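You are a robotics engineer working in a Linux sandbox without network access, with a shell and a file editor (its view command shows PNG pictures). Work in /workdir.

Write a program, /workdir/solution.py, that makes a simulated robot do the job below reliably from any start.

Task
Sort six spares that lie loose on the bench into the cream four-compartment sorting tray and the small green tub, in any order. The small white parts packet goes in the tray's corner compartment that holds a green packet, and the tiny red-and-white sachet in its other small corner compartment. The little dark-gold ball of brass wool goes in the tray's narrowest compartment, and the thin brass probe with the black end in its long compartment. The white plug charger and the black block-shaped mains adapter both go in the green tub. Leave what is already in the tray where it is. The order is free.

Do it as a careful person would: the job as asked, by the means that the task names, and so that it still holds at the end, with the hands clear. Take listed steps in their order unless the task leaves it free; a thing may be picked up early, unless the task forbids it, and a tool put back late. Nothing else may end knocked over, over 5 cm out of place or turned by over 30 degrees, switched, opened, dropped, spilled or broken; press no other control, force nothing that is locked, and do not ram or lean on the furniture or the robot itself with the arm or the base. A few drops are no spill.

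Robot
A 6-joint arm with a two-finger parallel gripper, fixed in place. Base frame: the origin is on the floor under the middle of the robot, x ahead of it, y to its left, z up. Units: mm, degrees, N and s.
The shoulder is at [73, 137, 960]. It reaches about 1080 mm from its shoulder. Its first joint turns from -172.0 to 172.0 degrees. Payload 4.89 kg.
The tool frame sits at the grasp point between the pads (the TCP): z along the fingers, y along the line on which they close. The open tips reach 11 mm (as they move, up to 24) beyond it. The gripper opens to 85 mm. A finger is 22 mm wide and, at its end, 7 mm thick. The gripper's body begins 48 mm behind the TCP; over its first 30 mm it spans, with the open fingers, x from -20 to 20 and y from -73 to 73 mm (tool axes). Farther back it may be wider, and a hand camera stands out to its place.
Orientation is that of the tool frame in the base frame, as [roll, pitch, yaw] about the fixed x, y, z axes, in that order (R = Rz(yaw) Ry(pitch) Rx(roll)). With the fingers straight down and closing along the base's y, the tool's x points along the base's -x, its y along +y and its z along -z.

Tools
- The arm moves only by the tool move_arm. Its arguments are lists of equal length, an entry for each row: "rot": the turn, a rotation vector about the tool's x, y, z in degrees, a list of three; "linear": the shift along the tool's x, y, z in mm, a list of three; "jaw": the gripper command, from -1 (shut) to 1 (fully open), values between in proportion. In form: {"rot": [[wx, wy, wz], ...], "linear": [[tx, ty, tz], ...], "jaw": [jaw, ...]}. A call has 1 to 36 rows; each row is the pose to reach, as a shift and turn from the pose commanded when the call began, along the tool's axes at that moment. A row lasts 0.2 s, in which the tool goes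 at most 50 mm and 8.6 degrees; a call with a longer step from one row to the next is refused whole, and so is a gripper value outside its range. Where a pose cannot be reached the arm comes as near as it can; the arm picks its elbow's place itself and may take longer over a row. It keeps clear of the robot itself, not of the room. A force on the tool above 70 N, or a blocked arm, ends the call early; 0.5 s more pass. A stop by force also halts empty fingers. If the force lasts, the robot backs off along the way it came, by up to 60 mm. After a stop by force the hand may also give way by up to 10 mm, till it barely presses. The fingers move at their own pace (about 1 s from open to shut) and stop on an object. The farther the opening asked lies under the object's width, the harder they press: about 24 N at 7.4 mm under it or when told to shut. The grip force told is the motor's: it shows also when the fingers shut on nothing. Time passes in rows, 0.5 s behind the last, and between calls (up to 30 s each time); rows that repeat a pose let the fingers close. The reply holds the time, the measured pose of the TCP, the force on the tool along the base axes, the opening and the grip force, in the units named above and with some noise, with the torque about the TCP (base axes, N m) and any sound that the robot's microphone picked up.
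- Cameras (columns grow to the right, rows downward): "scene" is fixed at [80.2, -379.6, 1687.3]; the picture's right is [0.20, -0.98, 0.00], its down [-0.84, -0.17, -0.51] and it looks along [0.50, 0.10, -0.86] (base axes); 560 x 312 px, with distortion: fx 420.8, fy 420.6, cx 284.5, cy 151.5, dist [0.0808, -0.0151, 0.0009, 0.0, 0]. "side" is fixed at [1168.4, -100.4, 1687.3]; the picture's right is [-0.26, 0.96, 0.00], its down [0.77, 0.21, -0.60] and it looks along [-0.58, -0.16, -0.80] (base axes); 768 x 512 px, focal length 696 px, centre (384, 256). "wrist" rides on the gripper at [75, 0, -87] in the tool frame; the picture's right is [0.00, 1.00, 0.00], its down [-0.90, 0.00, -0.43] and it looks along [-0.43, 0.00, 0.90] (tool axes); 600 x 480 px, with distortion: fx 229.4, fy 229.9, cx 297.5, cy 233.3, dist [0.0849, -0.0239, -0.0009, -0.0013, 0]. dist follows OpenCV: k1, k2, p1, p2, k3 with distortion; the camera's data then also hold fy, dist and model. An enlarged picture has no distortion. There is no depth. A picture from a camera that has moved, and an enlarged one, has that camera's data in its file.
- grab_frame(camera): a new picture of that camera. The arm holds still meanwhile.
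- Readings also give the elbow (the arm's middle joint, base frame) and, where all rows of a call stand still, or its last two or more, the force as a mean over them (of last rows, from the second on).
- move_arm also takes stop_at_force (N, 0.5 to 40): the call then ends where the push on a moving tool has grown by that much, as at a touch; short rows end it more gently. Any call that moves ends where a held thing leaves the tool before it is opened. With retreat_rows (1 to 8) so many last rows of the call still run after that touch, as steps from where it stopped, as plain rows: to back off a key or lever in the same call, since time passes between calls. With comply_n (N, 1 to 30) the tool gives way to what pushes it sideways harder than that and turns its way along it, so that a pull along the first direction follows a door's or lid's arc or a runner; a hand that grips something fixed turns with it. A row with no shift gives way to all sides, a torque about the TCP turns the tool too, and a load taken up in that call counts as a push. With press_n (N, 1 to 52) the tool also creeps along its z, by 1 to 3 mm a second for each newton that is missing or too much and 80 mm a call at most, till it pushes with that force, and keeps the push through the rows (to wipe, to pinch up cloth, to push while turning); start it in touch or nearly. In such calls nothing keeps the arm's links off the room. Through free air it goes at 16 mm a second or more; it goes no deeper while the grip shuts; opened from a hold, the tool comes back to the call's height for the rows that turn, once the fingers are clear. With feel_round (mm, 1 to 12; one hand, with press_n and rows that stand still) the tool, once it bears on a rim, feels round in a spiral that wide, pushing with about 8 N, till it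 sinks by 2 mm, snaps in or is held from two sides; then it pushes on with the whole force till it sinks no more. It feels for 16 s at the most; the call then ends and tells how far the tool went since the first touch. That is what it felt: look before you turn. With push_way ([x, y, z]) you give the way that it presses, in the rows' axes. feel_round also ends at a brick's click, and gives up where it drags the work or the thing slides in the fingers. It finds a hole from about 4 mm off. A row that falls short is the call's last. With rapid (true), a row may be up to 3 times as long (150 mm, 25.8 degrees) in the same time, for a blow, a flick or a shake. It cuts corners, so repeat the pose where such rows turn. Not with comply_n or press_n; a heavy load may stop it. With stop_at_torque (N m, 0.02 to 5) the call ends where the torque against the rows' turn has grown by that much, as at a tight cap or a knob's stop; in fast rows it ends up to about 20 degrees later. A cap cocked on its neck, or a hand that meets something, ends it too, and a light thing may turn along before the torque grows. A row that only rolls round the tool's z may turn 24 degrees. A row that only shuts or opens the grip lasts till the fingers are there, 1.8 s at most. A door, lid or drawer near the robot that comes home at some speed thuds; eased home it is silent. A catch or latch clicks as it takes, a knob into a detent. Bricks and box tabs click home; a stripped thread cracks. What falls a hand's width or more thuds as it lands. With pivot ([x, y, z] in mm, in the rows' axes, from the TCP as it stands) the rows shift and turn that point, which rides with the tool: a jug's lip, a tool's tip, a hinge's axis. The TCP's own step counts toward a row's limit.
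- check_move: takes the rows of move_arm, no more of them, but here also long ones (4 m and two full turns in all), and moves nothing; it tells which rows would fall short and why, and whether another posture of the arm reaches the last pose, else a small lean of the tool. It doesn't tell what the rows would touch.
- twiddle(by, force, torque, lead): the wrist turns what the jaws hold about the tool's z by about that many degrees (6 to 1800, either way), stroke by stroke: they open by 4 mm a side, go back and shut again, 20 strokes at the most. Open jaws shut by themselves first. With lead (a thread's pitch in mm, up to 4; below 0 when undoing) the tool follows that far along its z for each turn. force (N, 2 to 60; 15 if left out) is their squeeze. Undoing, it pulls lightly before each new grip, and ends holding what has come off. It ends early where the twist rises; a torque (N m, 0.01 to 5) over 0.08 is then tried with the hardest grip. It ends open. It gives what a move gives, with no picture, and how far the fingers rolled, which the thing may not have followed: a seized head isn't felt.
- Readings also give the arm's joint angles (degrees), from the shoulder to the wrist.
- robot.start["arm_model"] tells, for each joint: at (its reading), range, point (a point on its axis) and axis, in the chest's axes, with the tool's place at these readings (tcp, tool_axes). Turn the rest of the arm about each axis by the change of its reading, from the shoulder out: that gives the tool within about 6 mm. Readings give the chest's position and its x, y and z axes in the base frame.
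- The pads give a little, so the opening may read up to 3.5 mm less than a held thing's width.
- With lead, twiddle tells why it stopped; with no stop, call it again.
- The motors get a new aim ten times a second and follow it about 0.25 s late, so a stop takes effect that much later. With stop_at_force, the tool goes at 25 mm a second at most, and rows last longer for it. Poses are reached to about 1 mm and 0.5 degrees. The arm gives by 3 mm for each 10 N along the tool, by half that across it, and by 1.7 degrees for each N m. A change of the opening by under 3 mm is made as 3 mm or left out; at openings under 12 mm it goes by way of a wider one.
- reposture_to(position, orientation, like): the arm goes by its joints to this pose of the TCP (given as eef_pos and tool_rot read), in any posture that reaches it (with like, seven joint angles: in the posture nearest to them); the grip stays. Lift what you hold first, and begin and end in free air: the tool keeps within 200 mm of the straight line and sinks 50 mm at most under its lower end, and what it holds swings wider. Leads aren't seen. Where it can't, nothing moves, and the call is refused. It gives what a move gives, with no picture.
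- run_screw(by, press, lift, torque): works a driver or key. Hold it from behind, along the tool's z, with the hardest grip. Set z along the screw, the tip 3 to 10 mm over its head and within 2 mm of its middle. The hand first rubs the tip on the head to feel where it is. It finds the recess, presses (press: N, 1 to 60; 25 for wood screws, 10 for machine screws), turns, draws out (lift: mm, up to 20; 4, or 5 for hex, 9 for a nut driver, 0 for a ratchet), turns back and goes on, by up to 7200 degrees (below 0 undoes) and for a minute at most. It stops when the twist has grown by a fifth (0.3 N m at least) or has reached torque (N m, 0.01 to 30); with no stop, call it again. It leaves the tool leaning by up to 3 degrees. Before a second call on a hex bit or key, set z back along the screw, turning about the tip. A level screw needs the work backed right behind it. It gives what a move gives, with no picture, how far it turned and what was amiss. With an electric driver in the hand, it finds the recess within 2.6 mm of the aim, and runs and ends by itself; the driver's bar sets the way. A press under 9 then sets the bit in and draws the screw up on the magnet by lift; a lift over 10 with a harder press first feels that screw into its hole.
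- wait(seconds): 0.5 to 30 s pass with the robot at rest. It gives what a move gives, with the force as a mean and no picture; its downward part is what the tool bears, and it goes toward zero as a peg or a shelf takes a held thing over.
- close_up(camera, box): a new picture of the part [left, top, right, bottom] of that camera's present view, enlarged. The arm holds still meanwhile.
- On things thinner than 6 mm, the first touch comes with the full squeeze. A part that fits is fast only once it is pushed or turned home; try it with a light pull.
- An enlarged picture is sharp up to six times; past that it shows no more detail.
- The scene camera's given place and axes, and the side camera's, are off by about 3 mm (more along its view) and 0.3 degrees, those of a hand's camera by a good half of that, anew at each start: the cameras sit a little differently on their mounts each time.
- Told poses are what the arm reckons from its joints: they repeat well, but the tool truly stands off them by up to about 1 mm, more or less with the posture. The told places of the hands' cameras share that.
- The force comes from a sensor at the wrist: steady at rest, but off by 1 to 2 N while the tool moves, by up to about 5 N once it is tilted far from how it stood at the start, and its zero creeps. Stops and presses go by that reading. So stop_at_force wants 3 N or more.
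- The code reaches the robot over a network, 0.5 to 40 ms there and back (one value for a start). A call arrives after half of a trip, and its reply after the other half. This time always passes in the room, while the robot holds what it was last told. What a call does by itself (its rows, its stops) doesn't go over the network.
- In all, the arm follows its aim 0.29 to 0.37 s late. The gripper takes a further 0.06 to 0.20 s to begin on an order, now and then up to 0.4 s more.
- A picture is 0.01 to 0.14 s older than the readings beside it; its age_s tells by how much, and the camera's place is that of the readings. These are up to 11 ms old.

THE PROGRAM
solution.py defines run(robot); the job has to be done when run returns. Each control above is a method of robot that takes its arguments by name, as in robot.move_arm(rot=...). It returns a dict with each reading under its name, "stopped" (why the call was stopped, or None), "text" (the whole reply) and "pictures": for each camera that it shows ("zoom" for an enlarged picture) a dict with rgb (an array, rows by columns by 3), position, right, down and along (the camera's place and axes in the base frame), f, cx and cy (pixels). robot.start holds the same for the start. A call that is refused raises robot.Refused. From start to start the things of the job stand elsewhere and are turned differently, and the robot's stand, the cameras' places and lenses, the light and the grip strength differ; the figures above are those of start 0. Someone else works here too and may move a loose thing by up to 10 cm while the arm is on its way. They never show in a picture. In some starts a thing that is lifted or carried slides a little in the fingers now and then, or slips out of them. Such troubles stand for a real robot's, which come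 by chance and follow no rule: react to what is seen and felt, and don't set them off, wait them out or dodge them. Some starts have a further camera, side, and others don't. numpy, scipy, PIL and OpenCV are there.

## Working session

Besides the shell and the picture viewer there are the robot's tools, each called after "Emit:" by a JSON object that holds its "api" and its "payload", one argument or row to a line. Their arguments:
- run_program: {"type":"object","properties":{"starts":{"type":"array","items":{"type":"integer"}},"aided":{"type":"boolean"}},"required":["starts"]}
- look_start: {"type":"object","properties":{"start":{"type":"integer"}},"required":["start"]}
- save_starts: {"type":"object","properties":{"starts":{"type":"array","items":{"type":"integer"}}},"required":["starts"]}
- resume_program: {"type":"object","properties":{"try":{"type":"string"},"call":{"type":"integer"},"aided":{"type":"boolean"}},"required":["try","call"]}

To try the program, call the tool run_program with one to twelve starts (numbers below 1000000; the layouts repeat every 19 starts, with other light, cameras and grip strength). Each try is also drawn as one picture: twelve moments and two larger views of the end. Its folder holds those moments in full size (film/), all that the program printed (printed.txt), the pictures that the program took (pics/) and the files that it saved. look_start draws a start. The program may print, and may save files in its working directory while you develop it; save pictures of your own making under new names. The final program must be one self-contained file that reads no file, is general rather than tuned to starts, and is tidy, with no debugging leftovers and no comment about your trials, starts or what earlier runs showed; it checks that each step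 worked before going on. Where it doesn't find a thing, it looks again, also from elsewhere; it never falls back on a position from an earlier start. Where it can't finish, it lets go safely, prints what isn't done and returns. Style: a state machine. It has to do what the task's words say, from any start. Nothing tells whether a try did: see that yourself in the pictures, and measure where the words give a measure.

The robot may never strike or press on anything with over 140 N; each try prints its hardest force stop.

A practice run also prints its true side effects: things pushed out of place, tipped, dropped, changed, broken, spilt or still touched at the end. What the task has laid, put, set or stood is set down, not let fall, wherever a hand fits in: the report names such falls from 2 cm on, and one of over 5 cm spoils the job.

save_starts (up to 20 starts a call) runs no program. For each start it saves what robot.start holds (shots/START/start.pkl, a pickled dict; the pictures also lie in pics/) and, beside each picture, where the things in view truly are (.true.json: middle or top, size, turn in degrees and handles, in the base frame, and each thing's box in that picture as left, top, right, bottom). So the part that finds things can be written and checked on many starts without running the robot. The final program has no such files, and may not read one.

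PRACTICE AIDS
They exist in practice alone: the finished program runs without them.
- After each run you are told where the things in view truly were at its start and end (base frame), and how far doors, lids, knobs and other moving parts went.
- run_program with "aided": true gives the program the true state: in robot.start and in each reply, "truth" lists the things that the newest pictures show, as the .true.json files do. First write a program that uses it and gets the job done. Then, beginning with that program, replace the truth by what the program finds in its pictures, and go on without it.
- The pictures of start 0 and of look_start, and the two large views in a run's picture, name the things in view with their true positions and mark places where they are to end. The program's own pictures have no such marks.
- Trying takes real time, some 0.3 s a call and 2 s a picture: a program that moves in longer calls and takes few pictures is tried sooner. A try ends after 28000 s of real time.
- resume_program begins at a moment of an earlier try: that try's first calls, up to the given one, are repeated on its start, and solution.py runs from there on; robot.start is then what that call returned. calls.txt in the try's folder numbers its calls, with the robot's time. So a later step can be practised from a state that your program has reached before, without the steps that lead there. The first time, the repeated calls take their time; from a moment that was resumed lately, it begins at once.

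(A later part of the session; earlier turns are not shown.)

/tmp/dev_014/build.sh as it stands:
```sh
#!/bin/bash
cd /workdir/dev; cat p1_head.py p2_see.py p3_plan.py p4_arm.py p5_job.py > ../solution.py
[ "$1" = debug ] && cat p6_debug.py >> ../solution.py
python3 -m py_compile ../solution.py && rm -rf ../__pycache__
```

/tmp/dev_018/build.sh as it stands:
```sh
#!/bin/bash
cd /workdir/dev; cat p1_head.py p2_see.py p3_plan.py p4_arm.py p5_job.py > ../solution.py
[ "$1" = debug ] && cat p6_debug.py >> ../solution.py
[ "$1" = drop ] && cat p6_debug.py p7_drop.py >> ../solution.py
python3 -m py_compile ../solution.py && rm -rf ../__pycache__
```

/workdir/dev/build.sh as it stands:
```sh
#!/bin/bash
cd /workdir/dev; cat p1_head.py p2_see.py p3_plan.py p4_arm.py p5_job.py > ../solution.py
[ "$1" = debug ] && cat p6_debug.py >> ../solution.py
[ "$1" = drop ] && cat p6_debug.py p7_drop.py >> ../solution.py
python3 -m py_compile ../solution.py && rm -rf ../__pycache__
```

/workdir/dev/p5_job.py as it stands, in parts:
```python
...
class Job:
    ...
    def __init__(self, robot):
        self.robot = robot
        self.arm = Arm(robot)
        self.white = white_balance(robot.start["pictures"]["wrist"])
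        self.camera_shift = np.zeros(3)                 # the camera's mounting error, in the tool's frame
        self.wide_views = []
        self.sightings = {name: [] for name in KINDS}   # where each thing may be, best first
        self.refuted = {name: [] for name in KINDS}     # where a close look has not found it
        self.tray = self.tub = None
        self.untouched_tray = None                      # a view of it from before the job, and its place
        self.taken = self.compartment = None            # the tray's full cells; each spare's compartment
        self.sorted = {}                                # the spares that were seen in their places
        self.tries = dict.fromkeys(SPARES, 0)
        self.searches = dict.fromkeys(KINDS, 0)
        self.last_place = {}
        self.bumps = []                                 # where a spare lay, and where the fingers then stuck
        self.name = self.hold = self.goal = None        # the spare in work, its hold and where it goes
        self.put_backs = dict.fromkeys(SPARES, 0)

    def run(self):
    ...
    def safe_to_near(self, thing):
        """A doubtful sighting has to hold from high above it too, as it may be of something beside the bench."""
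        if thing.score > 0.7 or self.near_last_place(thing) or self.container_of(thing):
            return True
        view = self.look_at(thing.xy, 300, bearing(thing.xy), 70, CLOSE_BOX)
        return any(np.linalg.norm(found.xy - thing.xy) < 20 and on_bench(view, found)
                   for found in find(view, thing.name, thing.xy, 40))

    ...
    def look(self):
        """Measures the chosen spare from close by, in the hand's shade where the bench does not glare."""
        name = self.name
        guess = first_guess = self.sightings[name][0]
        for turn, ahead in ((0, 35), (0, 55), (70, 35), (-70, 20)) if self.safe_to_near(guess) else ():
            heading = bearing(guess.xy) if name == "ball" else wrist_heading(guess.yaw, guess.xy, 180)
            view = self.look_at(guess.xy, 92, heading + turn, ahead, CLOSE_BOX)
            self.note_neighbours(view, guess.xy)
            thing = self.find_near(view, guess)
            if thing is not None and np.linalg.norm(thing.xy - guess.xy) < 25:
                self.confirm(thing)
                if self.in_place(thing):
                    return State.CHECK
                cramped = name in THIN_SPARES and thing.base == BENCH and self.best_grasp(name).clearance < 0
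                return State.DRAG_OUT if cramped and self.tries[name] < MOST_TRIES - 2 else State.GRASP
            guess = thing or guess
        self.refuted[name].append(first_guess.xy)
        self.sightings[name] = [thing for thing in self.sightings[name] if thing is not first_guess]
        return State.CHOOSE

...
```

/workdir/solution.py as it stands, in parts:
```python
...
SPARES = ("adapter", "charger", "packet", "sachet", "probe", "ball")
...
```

Emit:
{"api": "run_program", "payload": {
  "starts": [71,72],
  "aided": true
}}

```text
start 71: the program ran to its end; ended at 585 s after 350 calls; force stops 0; side effects: none; picture: runs/027_start71/film.png
truly, at the start (base frame, mm): plug charger middle [573.0, -99.0, 762.0], turned -123.0 degrees; green tub top [884.0, -35.0, 752.0], turned -135.0 degrees; mains adapter middle [672.0, -73.0, 763.0], turned 86.0 degrees; brass wool ball middle [641.0, -288.0, 760.0], turned 100.0 degrees; front middle compartment top [767.0, -429.0, 752.0], turned -144.0 degrees; brass probe middle [761.0, -138.0, 754.0], turned -135.0 degrees; long back compartment top [825.0, -507.0, 752.0], turned -144.0 degrees; paste sachet middle [671.0, -173.0, 752.0], turned 29.0 degrees; front left compartment top [824.0, -388.0, 752.0], turned -144.0 degrees; narrow parts packet middle [558.0, -268.0, 759.0], turned 153.0 degrees; front right compartment top [711.0, -470.0, 752.0], turned -144.0 degrees
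truly, at the end (base frame, mm): plug charger middle [878.0, -39.0, 774.0], turned 45.0 degrees; green tub top [883.0, -35.0, 752.0], turned -136.0 degrees; mains adapter middle [903.0, -15.0, 765.0], turned 134.0 degrees; brass wool ball middle [747.0, -413.0, 763.0], turned 166.0 degrees; front middle compartment top [767.0, -429.0, 752.0], turned -144.0 degrees; brass probe middle [788.0, -529.0, 756.0], turned -84.0 degrees; long back compartment top [825.0, -507.0, 752.0], turned -144.0 degrees; paste sachet middle [800.0, -386.0, 755.0], turned 44.0 degrees; front left compartment top [824.0, -388.0, 752.0], turned -144.0 degrees; narrow parts packet middle [696.0, -455.0, 761.0], turned 126.0 degrees; front right compartment top [711.0, -470.0, 752.0], turned -144.0 degrees; sorting tray middle [792.0, -461.0, 762.0], turned -144.0 degrees; charging board middle [821.0, -508.0, 755.0], turned -125.0 degrees; camera cover middle [791.0, -452.0, 755.0], turned -53.0 degrees; camera cover middle [788.0, -451.0, 753.0], turned -46.0 degrees; charging board middle [836.0, -503.0, 753.0], turned -52.0 degrees
truly, parts that move: top storage box front latch turns from 0 (shut) to 80 (open) degrees: 0 at the start, 0 to 0 on the way, 0 at the end; middle storage box front latch turns from 0 (shut) to 80 (open) degrees: 0 at the start, 0 to 0 on the way, 0 at the end; bottom storage box front latch turns from 0 (shut) to 80 (open) degrees: 0 at the start, 0 to 0 on the way, 0 at the end; temperature up key slides from 0 (shut) to 2 (open) mm: -0 at the start, -0 to -0 on the way, -0 at the end; middle storage box lid turns from 0 (shut) to 170 (open) degrees: -0 at the start, -0 to -0 on the way, -0 at the end; separator power switch turns from -12 (shut) to 12 (open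) degrees: -12 at the start, -12 to -12 on the way, -12 at the end; temperature down key slides from 0 (shut) to 2 (open) mm: -0 at the start, -0 to -0 on the way, -0 at the end; vacuum button slides from 0 (shut) to 2 (open) mm: -0 at the start, -0 to -0 on the way, -0 at the end
safe adapter True; the tub is not where it was; safe adapter True; safe charger True; the tub is not where it was; safe charger True; safe packet True; the tray is not where it was; safe packet True; safe sachet True; the tray is not where it was; safe sachet True; safe probe True; the tray is not where it was; safe probe True; safe ball True; the tray is not where it was; safe ball True; all six spares are sorted

start 72: the program ran to its end; ended at 602 s after 322 calls; force stops 0; side effects: none; picture: runs/027_start72/film.png
truly, at the start (base frame, mm): plug charger middle [602.0, -121.0, 762.0], turned -117.0 degrees; green tub top [813.0, 36.0, 752.0], turned -135.0 degrees; mains adapter middle [596.0, 47.0, 763.0], turned -107.0 degrees; brass wool ball middle [681.0, -162.0, 760.0], turned -179.0 degrees; front middle compartment top [696.0, -359.0, 752.0], turned -144.0 degrees; brass probe middle [690.0, -68.0, 754.0], turned -135.0 degrees; long back compartment top [755.0, -436.0, 752.0], turned -144.0 degrees; paste sachet middle [679.0, -107.0, 752.0], turned 139.0 degrees; front left compartment top [753.0, -317.0, 752.0], turned -144.0 degrees; narrow parts packet middle [528.0, -32.0, 759.0], turned 32.0 degrees; front right compartment top [640.0, -399.0, 752.0], turned -144.0 degrees; good parts tub middle [813.0, 36.0, 770.0], turned -135.0 degrees
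truly, at the end (base frame, mm): plug charger middle [808.0, 33.0, 774.0], turned 45.0 degrees; green tub top [814.0, 37.0, 752.0], turned -135.0 degrees; mains adapter middle [831.0, 58.0, 765.0], turned 135.0 degrees; brass wool ball middle [677.0, -343.0, 763.0], turned -127.0 degrees; front middle compartment top [696.0, -359.0, 752.0], turned -144.0 degrees; brass probe middle [718.0, -458.0, 756.0], turned -84.0 degrees; long back compartment top [755.0, -436.0, 752.0], turned -144.0 degrees; paste sachet middle [731.0, -315.0, 755.0], turned -136.0 degrees; front left compartment top [753.0, -317.0, 752.0], turned -144.0 degrees; narrow parts packet middle [627.0, -383.0, 761.0], turned -54.0 degrees; front right compartment top [640.0, -399.0, 752.0], turned -144.0 degrees; charging board middle [750.0, -437.0, 755.0], turned -125.0 degrees; sorting tray middle [721.0, -390.0, 762.0], turned -144.0 degrees; charging board middle [765.0, -433.0, 753.0], turned -52.0 degrees; camera cover middle [720.0, -381.0, 755.0], turned -53.0 degrees; camera cover middle [717.0, -381.0, 753.0], turned -46.0 degrees
truly, parts that move: top storage box front latch turns from 0 (shut) to 80 (open) degrees: 0 at the start, 0 to 0 on the way, 0 at the end; middle storage box front latch turns from 0 (shut) to 80 (open) degrees: 0 at the start, 0 to 0 on the way, 0 at the end; bottom storage box front latch turns from 0 (shut) to 80 (open) degrees: 0 at the start, 0 to 0 on the way, 0 at the end; top storage box back latch turns from 0 (shut) to 80 (open) degrees: 0 at the start, 0 to 0 on the way, 0 at the end; temperature up key slides from 0 (shut) to 2 (open) mm: -0 at the start, -0 to -0 on the way, -0 at the end; temperature down key slides from 0 (shut) to 2 (open) mm: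 -0 at the start, -0 to -0 on the way, -0 at the end; top storage box lid turns from 0 (shut) to 170 (open) degrees: -0 at the start, -0 to -0 on the way, -0 at the end; middle storage box lid turns from 0 (shut) to 170 (open) degrees: -0 at the start, -0 to -0 on the way, -0 at the end
safe adapter True; the tub is not where it was; safe adapter True; safe charger True; the tub is not where it was; safe charger True; safe packet True; the tray is not where it was; safe packet True; safe sachet True; the tray is not where it was; safe sachet True; safe probe True; the tray is not where it was; safe probe True; safe ball True; the tray is not where it was; safe ball True; all six spares are sorted
```

```bash
cd /workdir/dev; python3 - <<'E'
s=open('p5_job.py').read()
s=s.replace('''        for turn, ahead in ((0, 35), (0, 55), (70, 35), (-70, 20)) if self.safe_to_near(guess) else ():
''','''        stances = ((0, 35), (0, 55), (70, 35), (-70, 20)) if self.safe_to_near(guess) else ()
        for turn, ahead in stances:
''')
s=s.replace('''        self.name = self.hold = self.goal = None        # the spare in work, its hold and where it goes
        self.put_backs = dict.fromkeys(SPARES, 0)
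''','''        self.name = self.hold = self.goal = None        # the spare in work, its hold and where it goes
''').replace('''        self.tries = dict.fromkeys(SPARES, 0)
''','''        self.tries = dict.fromkeys(SPARES, 0)
        self.put_backs = dict.fromkeys(SPARES, 0)
''')
open('p5_job.py','w').write(s)
E
./build.sh; cd ..; awk 'length>120{print "long: "FNR}' solution.py; python3 - <<'E'
import ast,re,collections
src=open('/workdir/solution.py').read(); t=ast.parse(src)
names=set()
for n in ast.walk(t):
    if isinstance(n,(ast.FunctionDef,ast.ClassDef)): names.add(n.name)
for n in t.body:
    if isinstance(n,ast.Assign):
        for x in ast.walk(n.targets[0]):
            if isinstance(x,ast.Name): names.add(x.id)
for a in set(re.findall(r'self\.(\w+)',src)): names.add(a)
print([n for n in names if len(re.findall(r'\b'+n+r'\b',src,flags=re.I))<2])
# unused locals
for f in ast.walk(t):
    if isinstance(f,ast.FunctionDef):
        st={x.id for x in ast.walk(f) if isinstance(x,ast.Name) and isinstance(x.ctx,ast.Store)}|{a.arg for a in f.args.args}
        ld={x.id for x in ast.walk(f) if isinstance(x,ast.Name) and isinstance(x.ctx,ast.Load)}
        u=st-ld-{'_','self'}
        if u: print(f.name,u)
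E
grep -n -i "truth\|open(\|pickle\|debug" solution.py; md5sum solution.py; wc -l solution.py; rm -rf /tmp/dev_028; cp -r dev /tmp/dev_028; cp solution.py /tmp/final_028.py
```

```text
[]
90c96cba4b01c72f792626686ec974ca  solution.py
1439 solution.py
```

Emit:
{"api": "run_program", "payload": {
  "starts": [125,126,127,128,129,130,131,132,133,134]
}}

```text
start 125: the program ran to its end; ended at 1444 s after 1105 calls; force stops 0; side effects: none; picture: runs/028_start125/film.png
truly, at the start (base frame, mm): plug charger middle [550.0, -56.0, 762.0], turned -21.0 degrees; green tub top [813.0, -35.0, 752.0], turned -135.0 degrees; mains adapter middle [493.0, -125.0, 763.0], turned -124.0 degrees; brass wool ball middle [571.0, -330.0, 760.0], turned -22.0 degrees; front middle compartment top [696.0, -429.0, 752.0], turned -144.0 degrees; brass probe middle [690.0, -138.0, 754.0], turned -135.0 degrees; long back compartment top [755.0, -507.0, 752.0], turned -144.0 degrees; paste sachet middle [740.0, -134.0, 752.0], turned 180.0 degrees; front left compartment top [753.0, -388.0, 752.0], turned -144.0 degrees; narrow parts packet middle [397.0, -240.0, 759.0], turned -7.0 degrees; front right compartment top [640.0, -470.0, 752.0], turned -144.0 degrees; antenna strip middle [703.0, -407.0, 753.0], turned -60.0 degrees
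truly, at the end (base frame, mm): plug charger middle [812.0, -36.0, 764.0], turned 45.0 degrees; green tub top [813.0, -35.0, 752.0], turned -135.0 degrees; mains adapter middle [493.0, -125.0, 763.0], turned -124.0 degrees; brass wool ball middle [681.0, -413.0, 763.0], turned 44.0 degrees; front middle compartment top [696.0, -429.0, 752.0], turned -144.0 degrees; brass probe middle [790.0, -499.0, 757.0], turned -50.0 degrees; long back compartment top [755.0, -507.0, 752.0], turned -144.0 degrees; paste sachet middle [762.0, -416.0, 757.0], turned 118.0 degrees; front left compartment top [753.0, -388.0, 752.0], turned -144.0 degrees; narrow parts packet middle [626.0, -453.0, 761.0], turned -55.0 degrees; front right compartment top [640.0, -470.0, 752.0], turned -144.0 degrees; charging board middle [751.0, -508.0, 755.0], turned -125.0 degrees; sorting tray middle [721.0, -461.0, 762.0], turned -144.0 degrees; charging board middle [765.0, -503.0, 753.0], turned -52.0 degrees; camera cover middle [720.0, -452.0, 755.0], turned -53.0 degrees; camera cover middle [717.0, -451.0, 753.0], turned -46.0 degrees
truly, parts that move: middle storage box front latch turns from 0 (shut) to 80 (open) degrees: 0 at the start, 0 to 0 on the way, 0 at the end; top storage box front latch turns from 0 (shut) to 80 (open) degrees: 0 at the start, 0 to 0 on the way, 0 at the end; bottom storage box front latch turns from 0 (shut) to 80 (open) degrees: 0 at the start, 0 to 0 on the way, 0 at the end; temperature up key slides from 0 (shut) to 2 (open) mm: -0 at the start, -0 to -0 on the way, -0 at the end; temperature down key slides from 0 (shut) to 2 (open) mm: -0 at the start, -0 to -0 on the way, -0 at the end; top storage box lid turns from 0 (shut) to 170 (open) degrees: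 -0 at the start, -0 to -0 on the way, -0 at the end; middle storage box lid turns from 0 (shut) to 170 (open) degrees: -0 at the start, -0 to -0 on the way, -0 at the end; front carton flap turns from 0 (shut) to 190 (open) degrees: 172 at the start, 172 to 172 on the way, 172 at the end
the packet is not seen in its place
the probe is not seen in its place
the ball is not seen in its place
not done: adapter, packet, probe, ball

start 126: the program ran to its end; ended at 291 s after 175 calls; force stops 0; side effects: none; picture: runs/028_start126/film.png
truly, at the start (base frame, mm): plug charger middle [614.0, 2.0, 762.0], turned -174.0 degrees; green tub top [849.0, 0.0, 752.0], turned -135.0 degrees; mains adapter middle [562.0, -81.0, 763.0], turned -19.0 degrees; brass wool ball middle [480.0, -117.0, 760.0], turned -56.0 degrees; front middle compartment top [731.0, -394.0, 752.0], turned -144.0 degrees; brass probe middle [726.0, -103.0, 754.0], turned -135.0 degrees; long back compartment top [790.0, -471.0, 752.0], turned -144.0 degrees; paste sachet middle [583.0, -295.0, 752.0], turned -18.0 degrees; front left compartment top [789.0, -352.0, 752.0], turned -144.0 degrees; narrow parts packet middle [548.0, -172.0, 759.0], turned -90.0 degrees; front right compartment top [675.0, -435.0, 752.0], turned -144.0 degrees; temperature up key middle [516.0, -592.0, 802.0], slid to -0.0 (shut 0.0, open 2.0)
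truly, at the end (base frame, mm): plug charger middle [842.0, -7.0, 773.0], turned 45.0 degrees; green tub top [848.0, 0.0, 752.0], turned -135.0 degrees; mains adapter middle [868.0, 21.0, 765.0], turned -44.0 degrees; brass wool ball middle [711.0, -378.0, 763.0], turned -6.0 degrees; front middle compartment top [731.0, -394.0, 752.0], turned -144.0 degrees; brass probe middle [754.0, -495.0, 756.0], turned -84.0 degrees; long back compartment top [790.0, -471.0, 752.0], turned -144.0 degrees; paste sachet middle [765.0, -350.0, 755.0], turned 44.0 degrees; front left compartment top [789.0, -352.0, 752.0], turned -144.0 degrees; narrow parts packet middle [662.0, -418.0, 761.0], turned -54.0 degrees; front right compartment top [676.0, -435.0, 752.0], turned -144.0 degrees; charging board middle [786.0, -473.0, 755.0], turned -125.0 degrees; sorting tray middle [757.0, -426.0, 762.0], turned -144.0 degrees; charging board middle [800.0, -468.0, 753.0], turned -52.0 degrees; camera cover middle [756.0, -417.0, 755.0], turned -53.0 degrees; camera cover middle [752.0, -416.0, 753.0], turned -46.0 degrees
truly, parts that move: temperature up key slides from 0 (shut) to 2 (open) mm: -0 at the start, -0 to -0 on the way, -0 at the end; front carton flap turns from 0 (shut) to 190 (open) degrees: 172 at the start, 172 to 172 on the way, 172 at the end; carton lid turns from 0 (shut) to 200 (open) degrees: 187.2 at the start, 187.2 to 187.2 on the way, 187.2 at the end
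all six spares are sorted

start 127: the program ran to its end; ended at 302 s after 185 calls; force stops 0; side effects: none; picture: runs/028_start127/film.png
truly, at the start (base frame, mm): plug charger middle [414.0, -261.0, 762.0], turned 114.0 degrees; green tub top [813.0, -35.0, 752.0], turned -135.0 degrees; mains adapter middle [735.0, 117.0, 763.0], turned 131.0 degrees; brass wool ball middle [511.0, -325.0, 760.0], turned -77.0 degrees; front middle compartment top [696.0, -429.0, 752.0], turned -144.0 degrees; brass probe middle [690.0, -138.0, 754.0], turned -135.0 degrees; long back compartment top [755.0, -507.0, 752.0], turned -144.0 degrees; paste sachet middle [477.0, -146.0, 752.0], turned -117.0 degrees; front left compartment top [753.0, -388.0, 752.0], turned -144.0 degrees; narrow parts packet middle [567.0, -129.0, 759.0], turned -22.0 degrees; front right compartment top [640.0, -470.0, 752.0], turned -144.0 degrees
truly, at the end (base frame, mm): plug charger middle [806.0, -40.0, 773.0], turned 44.0 degrees; green tub top [813.0, -35.0, 752.0], turned -135.0 degrees; mains adapter middle [833.0, -15.0, 765.0], turned 135.0 degrees; brass wool ball middle [676.0, -413.0, 763.0], turned -11.0 degrees; front middle compartment top [696.0, -429.0, 752.0], turned -144.0 degrees; brass probe middle [718.0, -528.0, 756.0], turned -85.0 degrees; long back compartment top [755.0, -507.0, 752.0], turned -144.0 degrees; paste sachet middle [731.0, -385.0, 755.0], turned 43.0 degrees; front left compartment top [753.0, -388.0, 752.0], turned -144.0 degrees; narrow parts packet middle [626.0, -454.0, 761.0], turned -54.0 degrees; front right compartment top [640.0, -470.0, 752.0], turned -144.0 degrees; charging board middle [751.0, -508.0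, 755.0], turned -125.0 degrees; sorting tray middle [721.0, -461.0, 762.0], turned -144.0 degrees; charging board middle [765.0, -503.0, 753.0], turned -52.0 degrees; camera cover middle [720.0, -452.0, 755.0], turned -53.0 degrees; camera cover middle [717.0, -451.0, 753.0], turned -46.0 degrees
truly, parts that move: middle storage box front latch turns from 0 (shut) to 80 (open) degrees: 0 at the start, 0 to 0 on the way, 0 at the end; top storage box front latch turns from 0 (shut) to 80 (open) degrees: 0 at the start, 0 to 0 on the way, 0 at the end; bottom storage box front latch turns from 0 (shut) to 80 (open) degrees: 0 at the start, 0 to 0 on the way, 0 at the end; temperature up key slides from 0 (shut) to 2 (open) mm: -0 at the start, -0 to -0 on the way, -0 at the end; top storage box lid turns from 0 (shut) to 170 (open) degrees: -0 at the start, -0 to -0 on the way, -0 at the end; middle storage box lid turns from 0 (shut) to 170 (open) degrees: -0 at the start, -0 to -0 on the way, -0 at the end; front carton flap turns from 0 (shut) to 190 (open) degrees: 172 at the start, 172 to 172 on the way, 172 at the end; carton lid turns from 0 (shut) to 200 (open) degrees: 187.2 at the start, 187.2 to 187.2 on the way, 187.2 at the end
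all six spares are sorted

start 128: the program ran to its end; ended at 354 s after 228 calls; force stops 0; side effects: none; picture: runs/028_start128/film.png
truly, at the start (base frame, mm): plug charger middle [573.0, -99.0, 762.0], turned -123.0 degrees; green tub top [884.0, -35.0, 752.0], turned -135.0 degrees; mains adapter middle [672.0, -73.0, 763.0], turned 86.0 degrees; brass wool ball middle [641.0, -288.0, 760.0], turned 100.0 degrees; front middle compartment top [767.0, -429.0, 752.0], turned -144.0 degrees; brass probe middle [761.0, -138.0, 754.0], turned -135.0 degrees; long back compartment top [825.0, -507.0, 752.0], turned -144.0 degrees; paste sachet middle [671.0, -173.0, 752.0], turned 29.0 degrees; front left compartment top [824.0, -388.0, 752.0], turned -144.0 degrees; narrow parts packet middle [558.0, -268.0, 759.0], turned 153.0 degrees; front right compartment top [711.0, -470.0, 752.0], turned -144.0 degrees
truly, at the end (base frame, mm): plug charger middle [878.0, -41.0, 773.0], turned 44.0 degrees; green tub top [884.0, -35.0, 752.0], turned -135.0 degrees; mains adapter middle [904.0, -14.0, 765.0], turned 135.0 degrees; brass wool ball middle [747.0, -414.0, 763.0], turned 166.0 degrees; front middle compartment top [767.0, -429.0, 752.0], turned -144.0 degrees; brass probe middle [789.0, -530.0, 756.0], turned -84.0 degrees; long back compartment top [825.0, -507.0, 752.0], turned -144.0 degrees; paste sachet middle [801.0, -386.0, 755.0], turned 44.0 degrees; front left compartment top [824.0, -388.0, 752.0], turned -144.0 degrees; narrow parts packet middle [697.0, -454.0, 761.0], turned 126.0 degrees; front right compartment top [711.0, -470.0, 752.0], turned -144.0 degrees; sorting tray middle [792.0, -461.0, 762.0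], turned -144.0 degrees; camera cover middle [791.0, -452.0, 755.0], turned -53.0 degrees; camera cover middle [788.0, -451.0, 753.0], turned -46.0 degrees; charging board middle [821.0, -508.0, 755.0], turned -125.0 degrees; short parts packet middle [729.0, -495.0, 761.0], turned -139.0 degrees
truly, parts that move: front carton flap turns from 0 (shut) to 190 (open) degrees: 172 at the start, 172 to 172 on the way, 172 at the end; top storage box front latch turns from 0 (shut) to 80 (open) degrees: 0 at the start, 0 to 0 on the way, 0 at the end; middle storage box front latch turns from 0 (shut) to 80 (open) degrees: 0 at the start, 0 to 0 on the way, 0 at the end; bottom storage box front latch turns from 0 (shut) to 80 (open) degrees: 0 at the start, 0 to 0 on the way, 0 at the end; middle storage box lid turns from 0 (shut) to 170 (open) degrees: -0 at the start, -0 to -0 on the way, -0 at the end; top storage box lid turns from 0 (shut) to 170 (open) degrees: -0 at the start, -0 to -0 on the way, -0 at the end; temperature up key slides from 0 (shut) to 2 (open) mm: -0 at the start, -0 to -0 on the way, -0 at the end; temperature down key slides from 0 (shut) to 2 (open) mm: -0 at the start, -0 to -0 on the way, -0 at the end
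CARRY: Slipped 
CARRY: Slipped 
all six spares are sorted

start 129: the program ran to its end; ended at 303 s after 173 calls; force stops 0; side effects: none; picture: runs/028_start129/film.png
truly, at the start (base frame, mm): plug charger middle [602.0, -121.0, 762.0], turned -117.0 degrees; green tub top [813.0, 36.0, 752.0], turned -135.0 degrees; mains adapter middle [596.0, 47.0, 763.0], turned -107.0 degrees; brass wool ball middle [681.0, -162.0, 760.0], turned -179.0 degrees; front middle compartment top [696.0, -359.0, 752.0], turned -144.0 degrees; brass probe middle [690.0, -68.0, 754.0], turned -135.0 degrees; long back compartment top [755.0, -436.0, 752.0], turned -144.0 degrees; paste sachet middle [679.0, -107.0, 752.0], turned 139.0 degrees; front left compartment top [753.0, -317.0, 752.0], turned -144.0 degrees; narrow parts packet middle [528.0, -32.0, 759.0], turned 32.0 degrees; front right compartment top [640.0, -399.0, 752.0], turned -144.0 degrees; temperature up key middle [481.0, -557.0, 802.0], slid to -0.0 (shut 0.0, open 2.0); separator power switch middle [460.0, -578.0, 796.0], turned to -12.0 degrees (shut -12.0, open 12.0); vacuum button middle [437.0, -602.0, 796.0], slid to -0.0 (shut 0.0, open 2.0); temperature down key middle [481.0, -557.0, 786.0], slid to -0.0 (shut 0.0, open 2.0); top storage box front latch middle [563.0, -645.0, 938.0], turned to 0.0 degrees (shut 0.0, open 80.0)
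truly, at the end (base frame, mm): plug charger middle [809.0, 31.0, 773.0], turned 45.0 degrees; green tub top [814.0, 36.0, 752.0], turned -135.0 degrees; mains adapter middle [832.0, 57.0, 765.0], turned 136.0 degrees; brass wool ball middle [678.0, -344.0, 763.0], turned -128.0 degrees; front middle compartment top [696.0, -359.0, 752.0], turned -144.0 degrees; brass probe middle [716.0, -458.0, 756.0], turned -84.0 degrees; long back compartment top [755.0, -436.0, 752.0], turned -144.0 degrees; paste sachet middle [730.0, -315.0, 755.0], turned -136.0 degrees; front left compartment top [753.0, -317.0, 752.0], turned -144.0 degrees; narrow parts packet middle [626.0, -383.0, 761.0], turned -54.0 degrees; front right compartment top [640.0, -399.0, 752.0], turned -144.0 degrees; charging board middle [750.0, -437.0, 755.0], turned -125.0 degrees; sorting tray middle [721.0, -390.0, 762.0], turned -144.0 degrees; charging board middle [765.0, -433.0, 753.0], turned -52.0 degrees; camera cover middle [720.0, -381.0, 755.0], turned -53.0 degrees; camera cover middle [717.0, -381.0, 753.0], turned -46.0 degrees
truly, parts that move: temperature up key slides from 0 (shut) to 2 (open) mm: -0 at the start, -0 to -0 on the way, -0 at the end; separator power switch turns from -12 (shut) to 12 (open) degrees: -12 at the start, -12 to -12 on the way, -12 at the end; vacuum button slides from 0 (shut) to 2 (open) mm: -0 at the start, -0 to -0 on the way, -0 at the end; temperature down key slides from 0 (shut) to 2 (open) mm: -0 at the start, -0 to -0 on the way, -0 at the end; top storage box front latch turns from 0 (shut) to 80 (open) degrees: 0 at the start, 0 to 0 on the way, 0 at the end; middle storage box front latch turns from 0 (shut) to 80 (open) degrees: 0 at the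 start, 0 to 0 on the way, 0 at the end; bottom storage box front latch turns from 0 (shut) to 80 (open) degrees: 0 at the start, 0 to 0 on the way, 0 at the end; top storage box lid turns from 0 (shut) to 170 (open) degrees: -0 at the start, -0 to -0 on the way, -0 at the end
all six spares are sorted

start 130: the program ran to its end; ended at 288 s after 180 calls; force stops 0; side effects: none; picture: runs/028_start130/film.png
truly, at the start (base frame, mm): plug charger middle [605.0, -27.0, 762.0], turned 27.0 degrees; green tub top [849.0, 0.0, 752.0], turned -135.0 degrees; mains adapter middle [626.0, -175.0, 763.0], turned -75.0 degrees; brass wool ball middle [652.0, -249.0, 760.0], turned -96.0 degrees; front middle compartment top [731.0, -394.0, 752.0], turned -144.0 degrees; brass probe middle [726.0, -103.0, 754.0], turned -135.0 degrees; long back compartment top [790.0, -471.0, 752.0], turned -144.0 degrees; paste sachet middle [459.0, -151.0, 752.0], turned 51.0 degrees; front left compartment top [789.0, -352.0, 752.0], turned -144.0 degrees; narrow parts packet middle [520.0, -218.0, 759.0], turned -63.0 degrees; front right compartment top [675.0, -435.0, 752.0], turned -144.0 degrees; good parts tub middle [849.0, 0.0, 770.0], turned -135.0 degrees
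truly, at the end (base frame, mm): plug charger middle [841.0, -6.0, 773.0], turned 45.0 degrees; green tub top [848.0, 0.0, 752.0], turned -135.0 degrees; mains adapter middle [868.0, 21.0, 765.0], turned -45.0 degrees; brass wool ball middle [712.0, -378.0, 763.0], turned -45.0 degrees; front middle compartment top [731.0, -394.0, 752.0], turned -144.0 degrees; brass probe middle [752.0, -493.0, 756.0], turned -84.0 degrees; long back compartment top [790.0, -471.0, 752.0], turned -144.0 degrees; paste sachet middle [764.0, -348.0, 755.0], turned 43.0 degrees; front left compartment top [789.0, -352.0, 752.0], turned -144.0 degrees; narrow parts packet middle [661.0, -419.0, 761.0], turned -54.0 degrees; front right compartment top [676.0, -435.0, 752.0], turned -144.0 degrees; charging board middle [786.0, -473.0, 755.0], turned -125.0 degrees; sorting tray middle [757.0, -426.0, 762.0], turned -144.0 degrees; charging board middle [800.0, -468.0, 753.0], turned -52.0 degrees; camera cover middle [756.0, -417.0, 755.0], turned -53.0 degrees; camera cover middle [752.0, -416.0, 753.0], turned -46.0 degrees
truly, parts that move: temperature up key slides from 0 (shut) to 2 (open) mm: -0 at the start, -0 to -0 on the way, -0 at the end; top storage box front latch turns from 0 (shut) to 80 (open) degrees: 0 at the start, 0 to 0 on the way, 0 at the end; middle storage box front latch turns from 0 (shut) to 80 (open) degrees: 0 at the start, 0 to 0 on the way, 0 at the end; bottom storage box front latch turns from 0 (shut) to 80 (open) degrees: 0 at the start, 0 to 0 on the way, 0 at the end; top storage box lid turns from 0 (shut) to 170 (open) degrees: -0 at the start, -0 to -0 on the way, -0 at the end; middle storage box lid turns from 0 (shut) to 170 (open) degrees: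 -0 at the start, -0 to -0 on the way, -0 at the end; front carton flap turns from 0 (shut) to 190 (open) degrees: 172 at the start, 172 to 172 on the way, 172 at the end; carton lid turns from 0 (shut) to 200 (open) degrees: 187.2 at the start, 187.2 to 187.2 on the way, 187.2 at the end
all six spares are sorted

start 131: the program ran to its end; ended at 281 s after 174 calls; force stops 0; side effects: none; picture: runs/028_start131/film.png
truly, at the start (base frame, mm): plug charger middle [708.0, 8.0, 762.0], turned -30.0 degrees; green tub top [813.0, -35.0, 752.0], turned -135.0 degrees; mains adapter middle [592.0, -6.0, 763.0], turned -62.0 degrees; brass wool ball middle [454.0, -160.0, 760.0], turned -171.0 degrees; front middle compartment top [696.0, -429.0, 752.0], turned -144.0 degrees; brass probe middle [690.0, -138.0, 754.0], turned -135.0 degrees; long back compartment top [755.0, -507.0, 752.0], turned -144.0 degrees; paste sachet middle [583.0, -329.0, 752.0], turned 38.0 degrees; front left compartment top [753.0, -388.0, 752.0], turned -144.0 degrees; narrow parts packet middle [442.0, -247.0, 759.0], turned 100.0 degrees; front right compartment top [640.0, -470.0, 752.0], turned -144.0 degrees; temperature up key middle [481.0, -628.0, 802.0], slid to -0.0 (shut 0.0, open 2.0); middle storage box front latch middle [565.0, -696.0, 906.0], turned to 0.0 degrees (shut 0.0, open 80.0); temperature down key middle [481.0, -628.0, 786.0], slid to -0.0 (shut 0.0, open 2.0); short parts packet middle [657.0, -493.0, 761.0], turned -135.0 degrees; bottom storage box front latch middle [566.0, -683.0, 873.0], turned to 0.0 degrees (shut 0.0, open 80.0)
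truly, at the end (base frame, mm): plug charger middle [806.0, -44.0, 773.0], turned 46.0 degrees; green tub top [813.0, -35.0, 752.0], turned -135.0 degrees; mains adapter middle [833.0, -16.0, 765.0], turned -44.0 degrees; brass wool ball middle [676.0, -416.0, 763.0], turned -120.0 degrees; front middle compartment top [696.0, -429.0, 752.0], turned -144.0 degrees; brass probe middle [717.0, -532.0, 756.0], turned -84.0 degrees; long back compartment top [755.0, -507.0, 752.0], turned -144.0 degrees; paste sachet middle [730.0, -386.0, 755.0], turned 44.0 degrees; front left compartment top [753.0, -388.0, 752.0], turned -144.0 degrees; narrow parts packet middle [625.0, -455.0, 761.0], turned 126.0 degrees; front right compartment top [640.0, -470.0, 752.0], turned -144.0 degrees; charging board middle [751.0, -508.0, 755.0], turned -125.0 degrees; sorting tray middle [721.0, -461.0, 762.0], turned -144.0 degrees; charging board middle [765.0, -503.0, 753.0], turned -52.0 degrees; camera cover middle [720.0, -452.0, 755.0], turned -53.0 degrees; camera cover middle [717.0, -451.0, 753.0], turned -46.0 degrees
truly, parts that move: temperature up key slides from 0 (shut) to 2 (open) mm: -0 at the start, -0 to -0 on the way, -0 at the end; middle storage box front latch turns from 0 (shut) to 80 (open) degrees: 0 at the start, 0 to 0 on the way, 0 at the end; temperature down key slides from 0 (shut) to 2 (open) mm: -0 at the start, -0 to -0 on the way, -0 at the end; bottom storage box front latch turns from 0 (shut) to 80 (open) degrees: 0 at the start, 0 to 0 on the way, 0 at the end; top storage box front latch turns from 0 (shut) to 80 (open) degrees: 0 at the start, 0 to 0 on the way, 0 at the end; top storage box lid turns from 0 (shut) to 170 (open) degrees: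 -0 at the start, -0 to -0 on the way, -0 at the end; middle storage box lid turns from 0 (shut) to 170 (open) degrees: -0 at the start, -0 to -0 on the way, -0 at the end; front carton flap turns from 0 (shut) to 190 (open) degrees: 172 at the start, 172 to 172 on the way, 172 at the end
all six spares are sorted

start 132: the program ran to its end; ended at 293 s after 183 calls; force stops 0; side effects: none; picture: runs/028_start132/film.png
truly, at the start (base frame, mm): plug charger middle [597.0, -47.0, 762.0], turned 42.0 degrees; green tub top [813.0, -35.0, 752.0], turned -135.0 degrees; mains adapter middle [553.0, -117.0, 763.0], turned -85.0 degrees; brass wool ball middle [573.0, -253.0, 760.0], turned -63.0 degrees; front middle compartment top [696.0, -429.0, 752.0], turned -144.0 degrees; brass probe middle [690.0, -138.0, 754.0], turned -135.0 degrees; long back compartment top [755.0, -507.0, 752.0], turned -144.0 degrees; paste sachet middle [594.0, -334.0, 752.0], turned 128.0 degrees; front left compartment top [753.0, -388.0, 752.0], turned -144.0 degrees; narrow parts packet middle [410.0, -245.0, 759.0], turned -99.0 degrees; front right compartment top [640.0, -470.0, 752.0], turned -144.0 degrees; temperature up key middle [481.0, -628.0, 802.0], slid to -0.0 (shut 0.0, open 2.0); temperature down key middle [481.0, -628.0, 786.0], slid to -0.0 (shut 0.0, open 2.0); separator power switch middle [460.0, -649.0, 796.0], turned to -12.0 degrees (shut -12.0, open 12.0); middle storage box front latch middle [565.0, -696.0, 906.0], turned to 0.0 degrees (shut 0.0, open 80.0); bottom storage box front latch middle [566.0, -683.0, 873.0], turned to 0.0 degrees (shut 0.0, open 80.0)
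truly, at the end (base frame, mm): plug charger middle [806.0, -42.0, 773.0], turned 45.0 degrees; green tub top [813.0, -35.0, 752.0], turned -135.0 degrees; mains adapter middle [833.0, -15.0, 765.0], turned -45.0 degrees; brass wool ball middle [676.0, -415.0, 763.0], turned 3.0 degrees; front middle compartment top [696.0, -429.0, 752.0], turned -144.0 degrees; brass probe middle [718.0, -531.0, 756.0], turned -84.0 degrees; long back compartment top [755.0, -507.0, 752.0], turned -144.0 degrees; paste sachet middle [731.0, -387.0, 755.0], turned -137.0 degrees; front left compartment top [753.0, -388.0, 752.0], turned -144.0 degrees; narrow parts packet middle [626.0, -454.0, 761.0], turned -54.0 degrees; front right compartment top [640.0, -470.0, 752.0], turned -144.0 degrees; charging board middle [751.0, -508.0, 755.0], turned -125.0 degrees; sorting tray middle [721.0, -461.0, 762.0], turned -144.0 degrees; charging board middle [765.0, -503.0, 753.0], turned -52.0 degrees; camera cover middle [720.0, -452.0, 755.0], turned -53.0 degrees; camera cover middle [717.0, -451.0, 753.0], turned -46.0 degrees
truly, parts that move: temperature up key slides from 0 (shut) to 2 (open) mm: -0 at the start, -0 to -0 on the way, -0 at the end; temperature down key slides from 0 (shut) to 2 (open) mm: -0 at the start, -0 to -0 on the way, -0 at the end; separator power switch turns from -12 (shut) to 12 (open) degrees: -12 at the start, -12 to -12 on the way, -12 at the end; middle storage box front latch turns from 0 (shut) to 80 (open) degrees: 0 at the start, 0 to 0 on the way, 0 at the end; bottom storage box front latch turns from 0 (shut) to 80 (open) degrees: 0 at the start, 0 to 0 on the way, 0 at the end; top storage box front latch turns from 0 (shut) to 80 (open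) degrees: 0 at the start, 0 to 0 on the way, 0 at the end; top storage box lid turns from 0 (shut) to 170 (open) degrees: -0 at the start, -0 to -0 on the way, -0 at the end; middle storage box lid turns from 0 (shut) to 170 (open) degrees: -0 at the start, -0 to -0 on the way, -0 at the end
all six spares are sorted

start 133: the program ran to its end; ended at 335 s after 208 calls; force stops 0; side effects: none; picture: runs/028_start133/film.png
truly, at the start (base frame, mm): plug charger middle [569.0, -257.0, 762.0], turned 151.0 degrees; green tub top [813.0, -106.0, 752.0], turned -135.0 degrees; mains adapter middle [489.0, -175.0, 763.0], turned -136.0 degrees; brass wool ball middle [474.0, -274.0, 760.0], turned -133.0 degrees; front middle compartment top [696.0, -500.0, 752.0], turned -144.0 degrees; brass probe middle [690.0, -209.0, 754.0], turned -135.0 degrees; long back compartment top [755.0, -577.0, 752.0], turned -144.0 degrees; paste sachet middle [472.0, -337.0, 752.0], turned 29.0 degrees; front left compartment top [753.0, -458.0, 752.0], turned -144.0 degrees; narrow parts packet middle [402.0, -299.0, 759.0], turned -9.0 degrees; front right compartment top [640.0, -541.0, 752.0], turned -144.0 degrees; good parts tub middle [813.0, -106.0, 770.0], turned -135.0 degrees
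truly, at the end (base frame, mm): plug charger middle [807.0, -112.0, 773.0], turned 45.0 degrees; green tub top [813.0, -106.0, 752.0], turned -135.0 degrees; mains adapter middle [833.0, -86.0, 765.0], turned 135.0 degrees; brass wool ball middle [675.0, -485.0, 763.0], turned -67.0 degrees; front middle compartment top [696.0, -500.0, 752.0], turned -144.0 degrees; brass probe middle [717.0, -600.0, 756.0], turned -84.0 degrees; long back compartment top [755.0, -577.0, 752.0], turned -144.0 degrees; paste sachet middle [730.0, -456.0, 755.0], turned 44.0 degrees; front left compartment top [753.0, -458.0, 752.0], turned -144.0 degrees; narrow parts packet middle [626.0, -527.0, 761.0], turned -54.0 degrees; front right compartment top [640.0, -541.0, 752.0], turned -144.0 degrees; sorting tray middle [721.0, -532.0, 762.0], turned -144.0 degrees; charging board middle [751.0, -579.0, 755.0], turned -125.0 degrees; camera cover middle [720.0, -523.0, 755.0], turned -53.0 degrees; charging board middle [765.0, -574.0, 753.0], turned -52.0 degrees; camera cover middle [717.0, -522.0, 753.0], turned -46.0 degrees
truly, parts that move: front carton flap turns from 0 (shut) to 190 (open) degrees: 172 at the start, 172 to 172 on the way, 172 at the end; carton lid turns from 0 (shut) to 200 (open) degrees: 187.2 at the start, 187.2 to 187.2 on the way, 187.2 at the end; middle storage box front latch turns from 0 (shut) to 80 (open) degrees: 0 at the start, 0 to 0 on the way, 0 at the end; top storage box front latch turns from 0 (shut) to 80 (open) degrees: 0 at the start, 0 to 0 on the way, 0 at the end; bottom storage box front latch turns from 0 (shut) to 80 (open) degrees: 0 at the start, 0 to 0 on the way, 0 at the end
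the fingers shut to 0.0 mm, not on the probe
all six spares are sorted

start 134: the program ran to its end; ended at 296 s after 178 calls; force stops 0; side effects: none; picture: runs/028_start134/film.png
truly, at the start (base frame, mm): plug charger middle [564.0, -75.0, 762.0], turned 139.0 degrees; green tub top [849.0, 0.0, 752.0], turned -135.0 degrees; mains adapter middle [699.0, 43.0, 763.0], turned 115.0 degrees; brass wool ball middle [682.0, -145.0, 760.0], turned 91.0 degrees; front middle compartment top [731.0, -394.0, 752.0], turned -144.0 degrees; brass probe middle [726.0, -103.0, 754.0], turned -135.0 degrees; long back compartment top [790.0, -471.0, 752.0], turned -144.0 degrees; paste sachet middle [516.0, -112.0, 752.0], turned -18.0 degrees; front left compartment top [789.0, -352.0, 752.0], turned -144.0 degrees; narrow parts packet middle [567.0, -184.0, 759.0], turned -49.0 degrees; front right compartment top [675.0, -435.0, 752.0], turned -144.0 degrees; antenna strip middle [738.0, -372.0, 753.0], turned -60.0 degrees
truly, at the end (base frame, mm): plug charger middle [843.0, -7.0, 773.0], turned 46.0 degrees; green tub top [849.0, 0.0, 752.0], turned -135.0 degrees; mains adapter middle [867.0, 20.0, 765.0], turned 137.0 degrees; brass wool ball middle [705.0, -379.0, 763.0], turned 142.0 degrees; front middle compartment top [731.0, -394.0, 752.0], turned -144.0 degrees; brass probe middle [734.0, -492.0, 757.0], turned -49.0 degrees; long back compartment top [790.0, -471.0, 752.0], turned -144.0 degrees; paste sachet middle [757.0, -340.0, 756.0], turned 36.0 degrees; front left compartment top [789.0, -352.0, 752.0], turned -144.0 degrees; narrow parts packet middle [664.0, -414.0, 761.0], turned -54.0 degrees; front right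 compartment top [675.0, -435.0, 752.0], turned -144.0 degrees; charging board middle [786.0, -472.0, 755.0], turned -125.0 degrees; sorting tray middle [757.0, -426.0, 762.0], turned -144.0 degrees; charging board middle [800.0, -468.0, 753.0], turned -52.0 degrees; camera cover middle [756.0, -417.0, 755.0], turned -53.0 degrees; camera cover middle [752.0, -416.0, 753.0], turned -46.0 degrees
truly, parts that move: top storage box front latch turns from 0 (shut) to 80 (open) degrees: 0 at the start, 0 to 0 on the way, 0 at the end; middle storage box front latch turns from 0 (shut) to 80 (open) degrees: 0 at the start, 0 to 0 on the way, 0 at the end; bottom storage box front latch turns from 0 (shut) to 80 (open) degrees: 0 at the start, 0 to 0 on the way, 0 at the end; middle storage box lid turns from 0 (shut) to 170 (open) degrees: -0 at the start, -0 to -0 on the way, -0 at the end; top storage box lid turns from 0 (shut) to 170 (open) degrees: -0 at the start, -0 to -0 on the way, -0 at the end; front carton flap turns from 0 (shut) to 190 (open) degrees: 172 at the start, 172 to 172 on the way, 172 at the end; carton lid turns from 0 (shut) to 200 (open) degrees: 187.2 at the start, 187.2 to 187.2 on the way, 187.2 at the end
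all six spares are sorted
```

```bash
cd /workdir; cat dev/mp.py; ls runs/028_start125/pics | head -30; python3 dev/mp.py 028_start125 0 11
```

```text
import sys,glob,cv2,json,numpy as np
run=sys.argv[1]; a,b=int(sys.argv[2]),int(sys.argv[3]); W=int(sys.argv[4]) if len(sys.argv)>4 else 380
T=[]
for f in sorted(glob.glob(f'/workdir/runs/{run}/pics/*.png')):
    n=f.split('/')[-1][:-4]; k=int(n.split('_')[0])
    if a<=k<=b and k>0:
        im=cv2.resize(cv2.imread(f),(W,int(W*.8)),interpolation=cv2.INTER_AREA); j=json.load(open(f[:-3]+'json'))
        cv2.putText(im,f'{n} {np.round(j["position"]).astype(int).tolist()}',(5,16),0,0.5,(0,255,255),1); T.append(im)
c=1520//W
while len(T)%c: T.append(T[0]*0)
cv2.imwrite('/tmp/m.png',np.vstack([np.hstack(T[i:i+c]) for i in range(0,len(T),c)]))
000_scene.json
000_scene.png
000_side.json
000_side.png
000_wrist.json
000_wrist.png
004_wrist.json
004_wrist.png
008_wrist.json
008_wrist.png
011_wrist.json
011_wrist.png
014_wrist.json
014_wrist.png
018_wrist.json
018_wrist.png
022_wrist.json
022_wrist.png
025_wrist.json
025_wrist.png
028_wrist.json
028_wrist.png
032_zoom.json
032_zoom.png
035_wrist.json
035_wrist.png
039_zoom.json
039_zoom.png
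042_zoom.json
042_zoom.png
```

View /tmp/m.png

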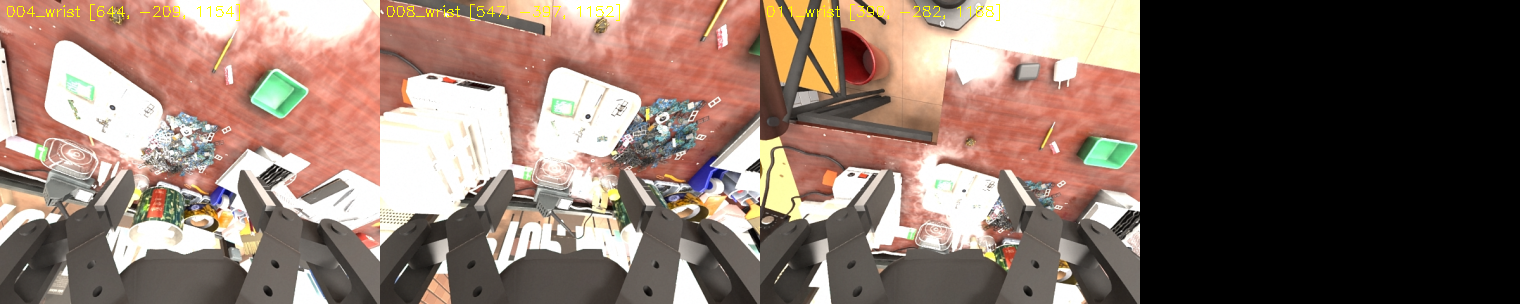

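```bash
cd /workdir; python3 dev/mp.py 028_start125 14 130; python3 - <<'E'
import glob,cv2,numpy as np
R={}
for f in glob.glob('/workdir/runs/*/pics/000_wrist.png')+glob.glob('/workdir/shots/*/pics/000_wrist.png'):
    d=f.split('/')[3]; s=int(d.split('start')[-1])
    im=cv2.imread(f)[...,::-1]; 
    if im.shape[:2]!=(480,600): print(f,im.shape); continue
    R[s]=(im[422:470,240:360].reshape(-1,3).mean(0),np.median(im[:240].reshape(-1,3),0),(im[:240].min(-1)>250).mean())
for s,v in sorted(R.items(),key=lambda kv:kv[1][0][1]): print(s,v[0].round().astype(int),v[1].astype(int),round(v[2],2),end=' | ')
E
```

```text
115 [31 29 26] [96 81 66] 0.0 | 20 [30 29 28] [112  90  81] 0.0 | 127 [33 30 27] [110  84  67] 0.0 | 62 [32 30 27] [104  90  63] 0.0 | 23 [31 30 28] [127 101  88] 0.0 | 54 [32 30 27] [128 103  90] 0.0 | 71 [31 30 29] [116  98  78] 0.0 | 15 [34 31 29] [115  87  76] 0.0 | 6 [33 31 30] [108  81  70] 0.0 | 113 [34 32 30] [148 119 103] 0.0 | 126 [35 32 29] [131 103  80] 0.0 | 132 [35 33 30] [114  86  75] 0.0 | 106 [36 33 29] [136 109  90] 0.0 | 22 [35 33 30] [103  80  66] 0.0 | 121 [37 33 29] [120  88  70] 0.0 | 50 [34 33 32] [124 103  90] 0.0 | 17 [34 33 30] [116  96  78] 0.0 | 131 [36 33 30] [141 113  96] 0.01 | 60 [33 34 33] [124 108  97] 0.0 | 123 [36 34 30] [142 117  99] 0.01 | 12 [38 34 30] [163 123  94] 0.0 | 70 [36 34 31] [107  92  70] 0.0 | 42 [37 34 31] [145 116  95] 0.0 | 112 [34 34 33] [127 111 100] 0.0 | 118 [35 34 32] [140 116 101] 0.0 | 69 [36 34 32] [119  98  83] 0.0 | 58 [37 34 31] [136 106  85] 0.0 | 109 [37 34 32] [121  98  77] 0.0 | 117 [38 35 32] [118  98  75] 0.0 | 57 [38 35 32] [166 128 100] 0.01 | 49 [38 35 32] [139 112  93] 0.01 | 130 [37 35 32] [163 128 101] 0.0 | 65 [38 35 32] [155 122  95] 0.0 | 10 [36 35 32] [119 102  68] 0.0 | 3 [38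 35 33] [148 120  98] 0.0 | 122 [38 35 32] [146 120  98] 0.0 | 0 [39 36 33] [152 117  92] 0.0 | 133 [37 36 35] [145 118 105] 0.0 | 110 [39 36 33] [151 116  90] 0.0 | 14 [37 36 35] [150 120  97] 0.0 | 18 [38 36 34] [127 106  85] 0.0 | 66 [38 37 35] [111  83  73] 0.0 | 9 [39 37 34] [128 106  90] 0.0 | 56 [39 37 35] [138 116 103] 0.0 | 52 [38 37 34] [146 127 113] 0.0 | 27 [42 37 33] [170 126  94] 0.0 | 107 [42 37 34] [159 127 109] 0.0 | 7 [40 37 35] [106  80  65] 0.0 | 1 [40 38 35] [165 136 118] 0.01 | 4 [42 38 35] [182 139 110] 0.0 | 72 [40 38 36] [166 131 107] 0.01 | 67 [38 38 36] [108 103  75] 0.0 | 64 [40 38 35] [168 134 112] 0.0 | 114 [41 38 36] [163 124  99] 0.0 | 33 [44 38 33] [179 131  99] 0.0 | 51 [39 39 36] [155 125  99] 0.0 | 134 [38 39 39] [149 128 122] 0.01 | 129 [41 39 35] [117  97  76] 0.0 | 26 [42 39 35] [131  95  81] 0.01 | 128 [41 39 35] [121  97  73] 0.0 | 59 [41 40 37] [148 117 106] 0.02 | 61 [42 40 36] [136 111  73] 0.0 | 38 [45 40 35] [136 101  77] 0.0 | 111 [43 40 37] [152 120 107] 0.01 | 116 [44 40 36] [129  93  82] 0.01 | 68 [43 41 39] [175 141 115] 0.01 | 13 [43 41 38] [156 126 106] 0.01 | 8 [45 41 39] [163 128 110] 0.01 | 108 [45 42 38] [183 144 111] 0.01 | 11 [44 43 41] [118 107  81] 0.0 | 120 [45 43 41] [155 131 110] 0.01 | 5 [45 43 40] [168 139 112] 0.01 | 2 [45 43 42] [173 139 113] 0.01 | 63 [42 44 42] [115 106  85] 0.0 | 55 [48 44 40] [180 137 107] 0.01 | 16 [46 44 42] [173 139 112] 0.01 | 46 [49 44 41] [182 139 109] 0.01 | 124 [47 44 42] [159 123  97] 0.0 | 105 [52 48 43] [192 149 115] 0.01 | 119 [51 49 46] [134 126  89] 0.0 | 125 [74 69 64] [247 202 182] 0.13 | 
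```

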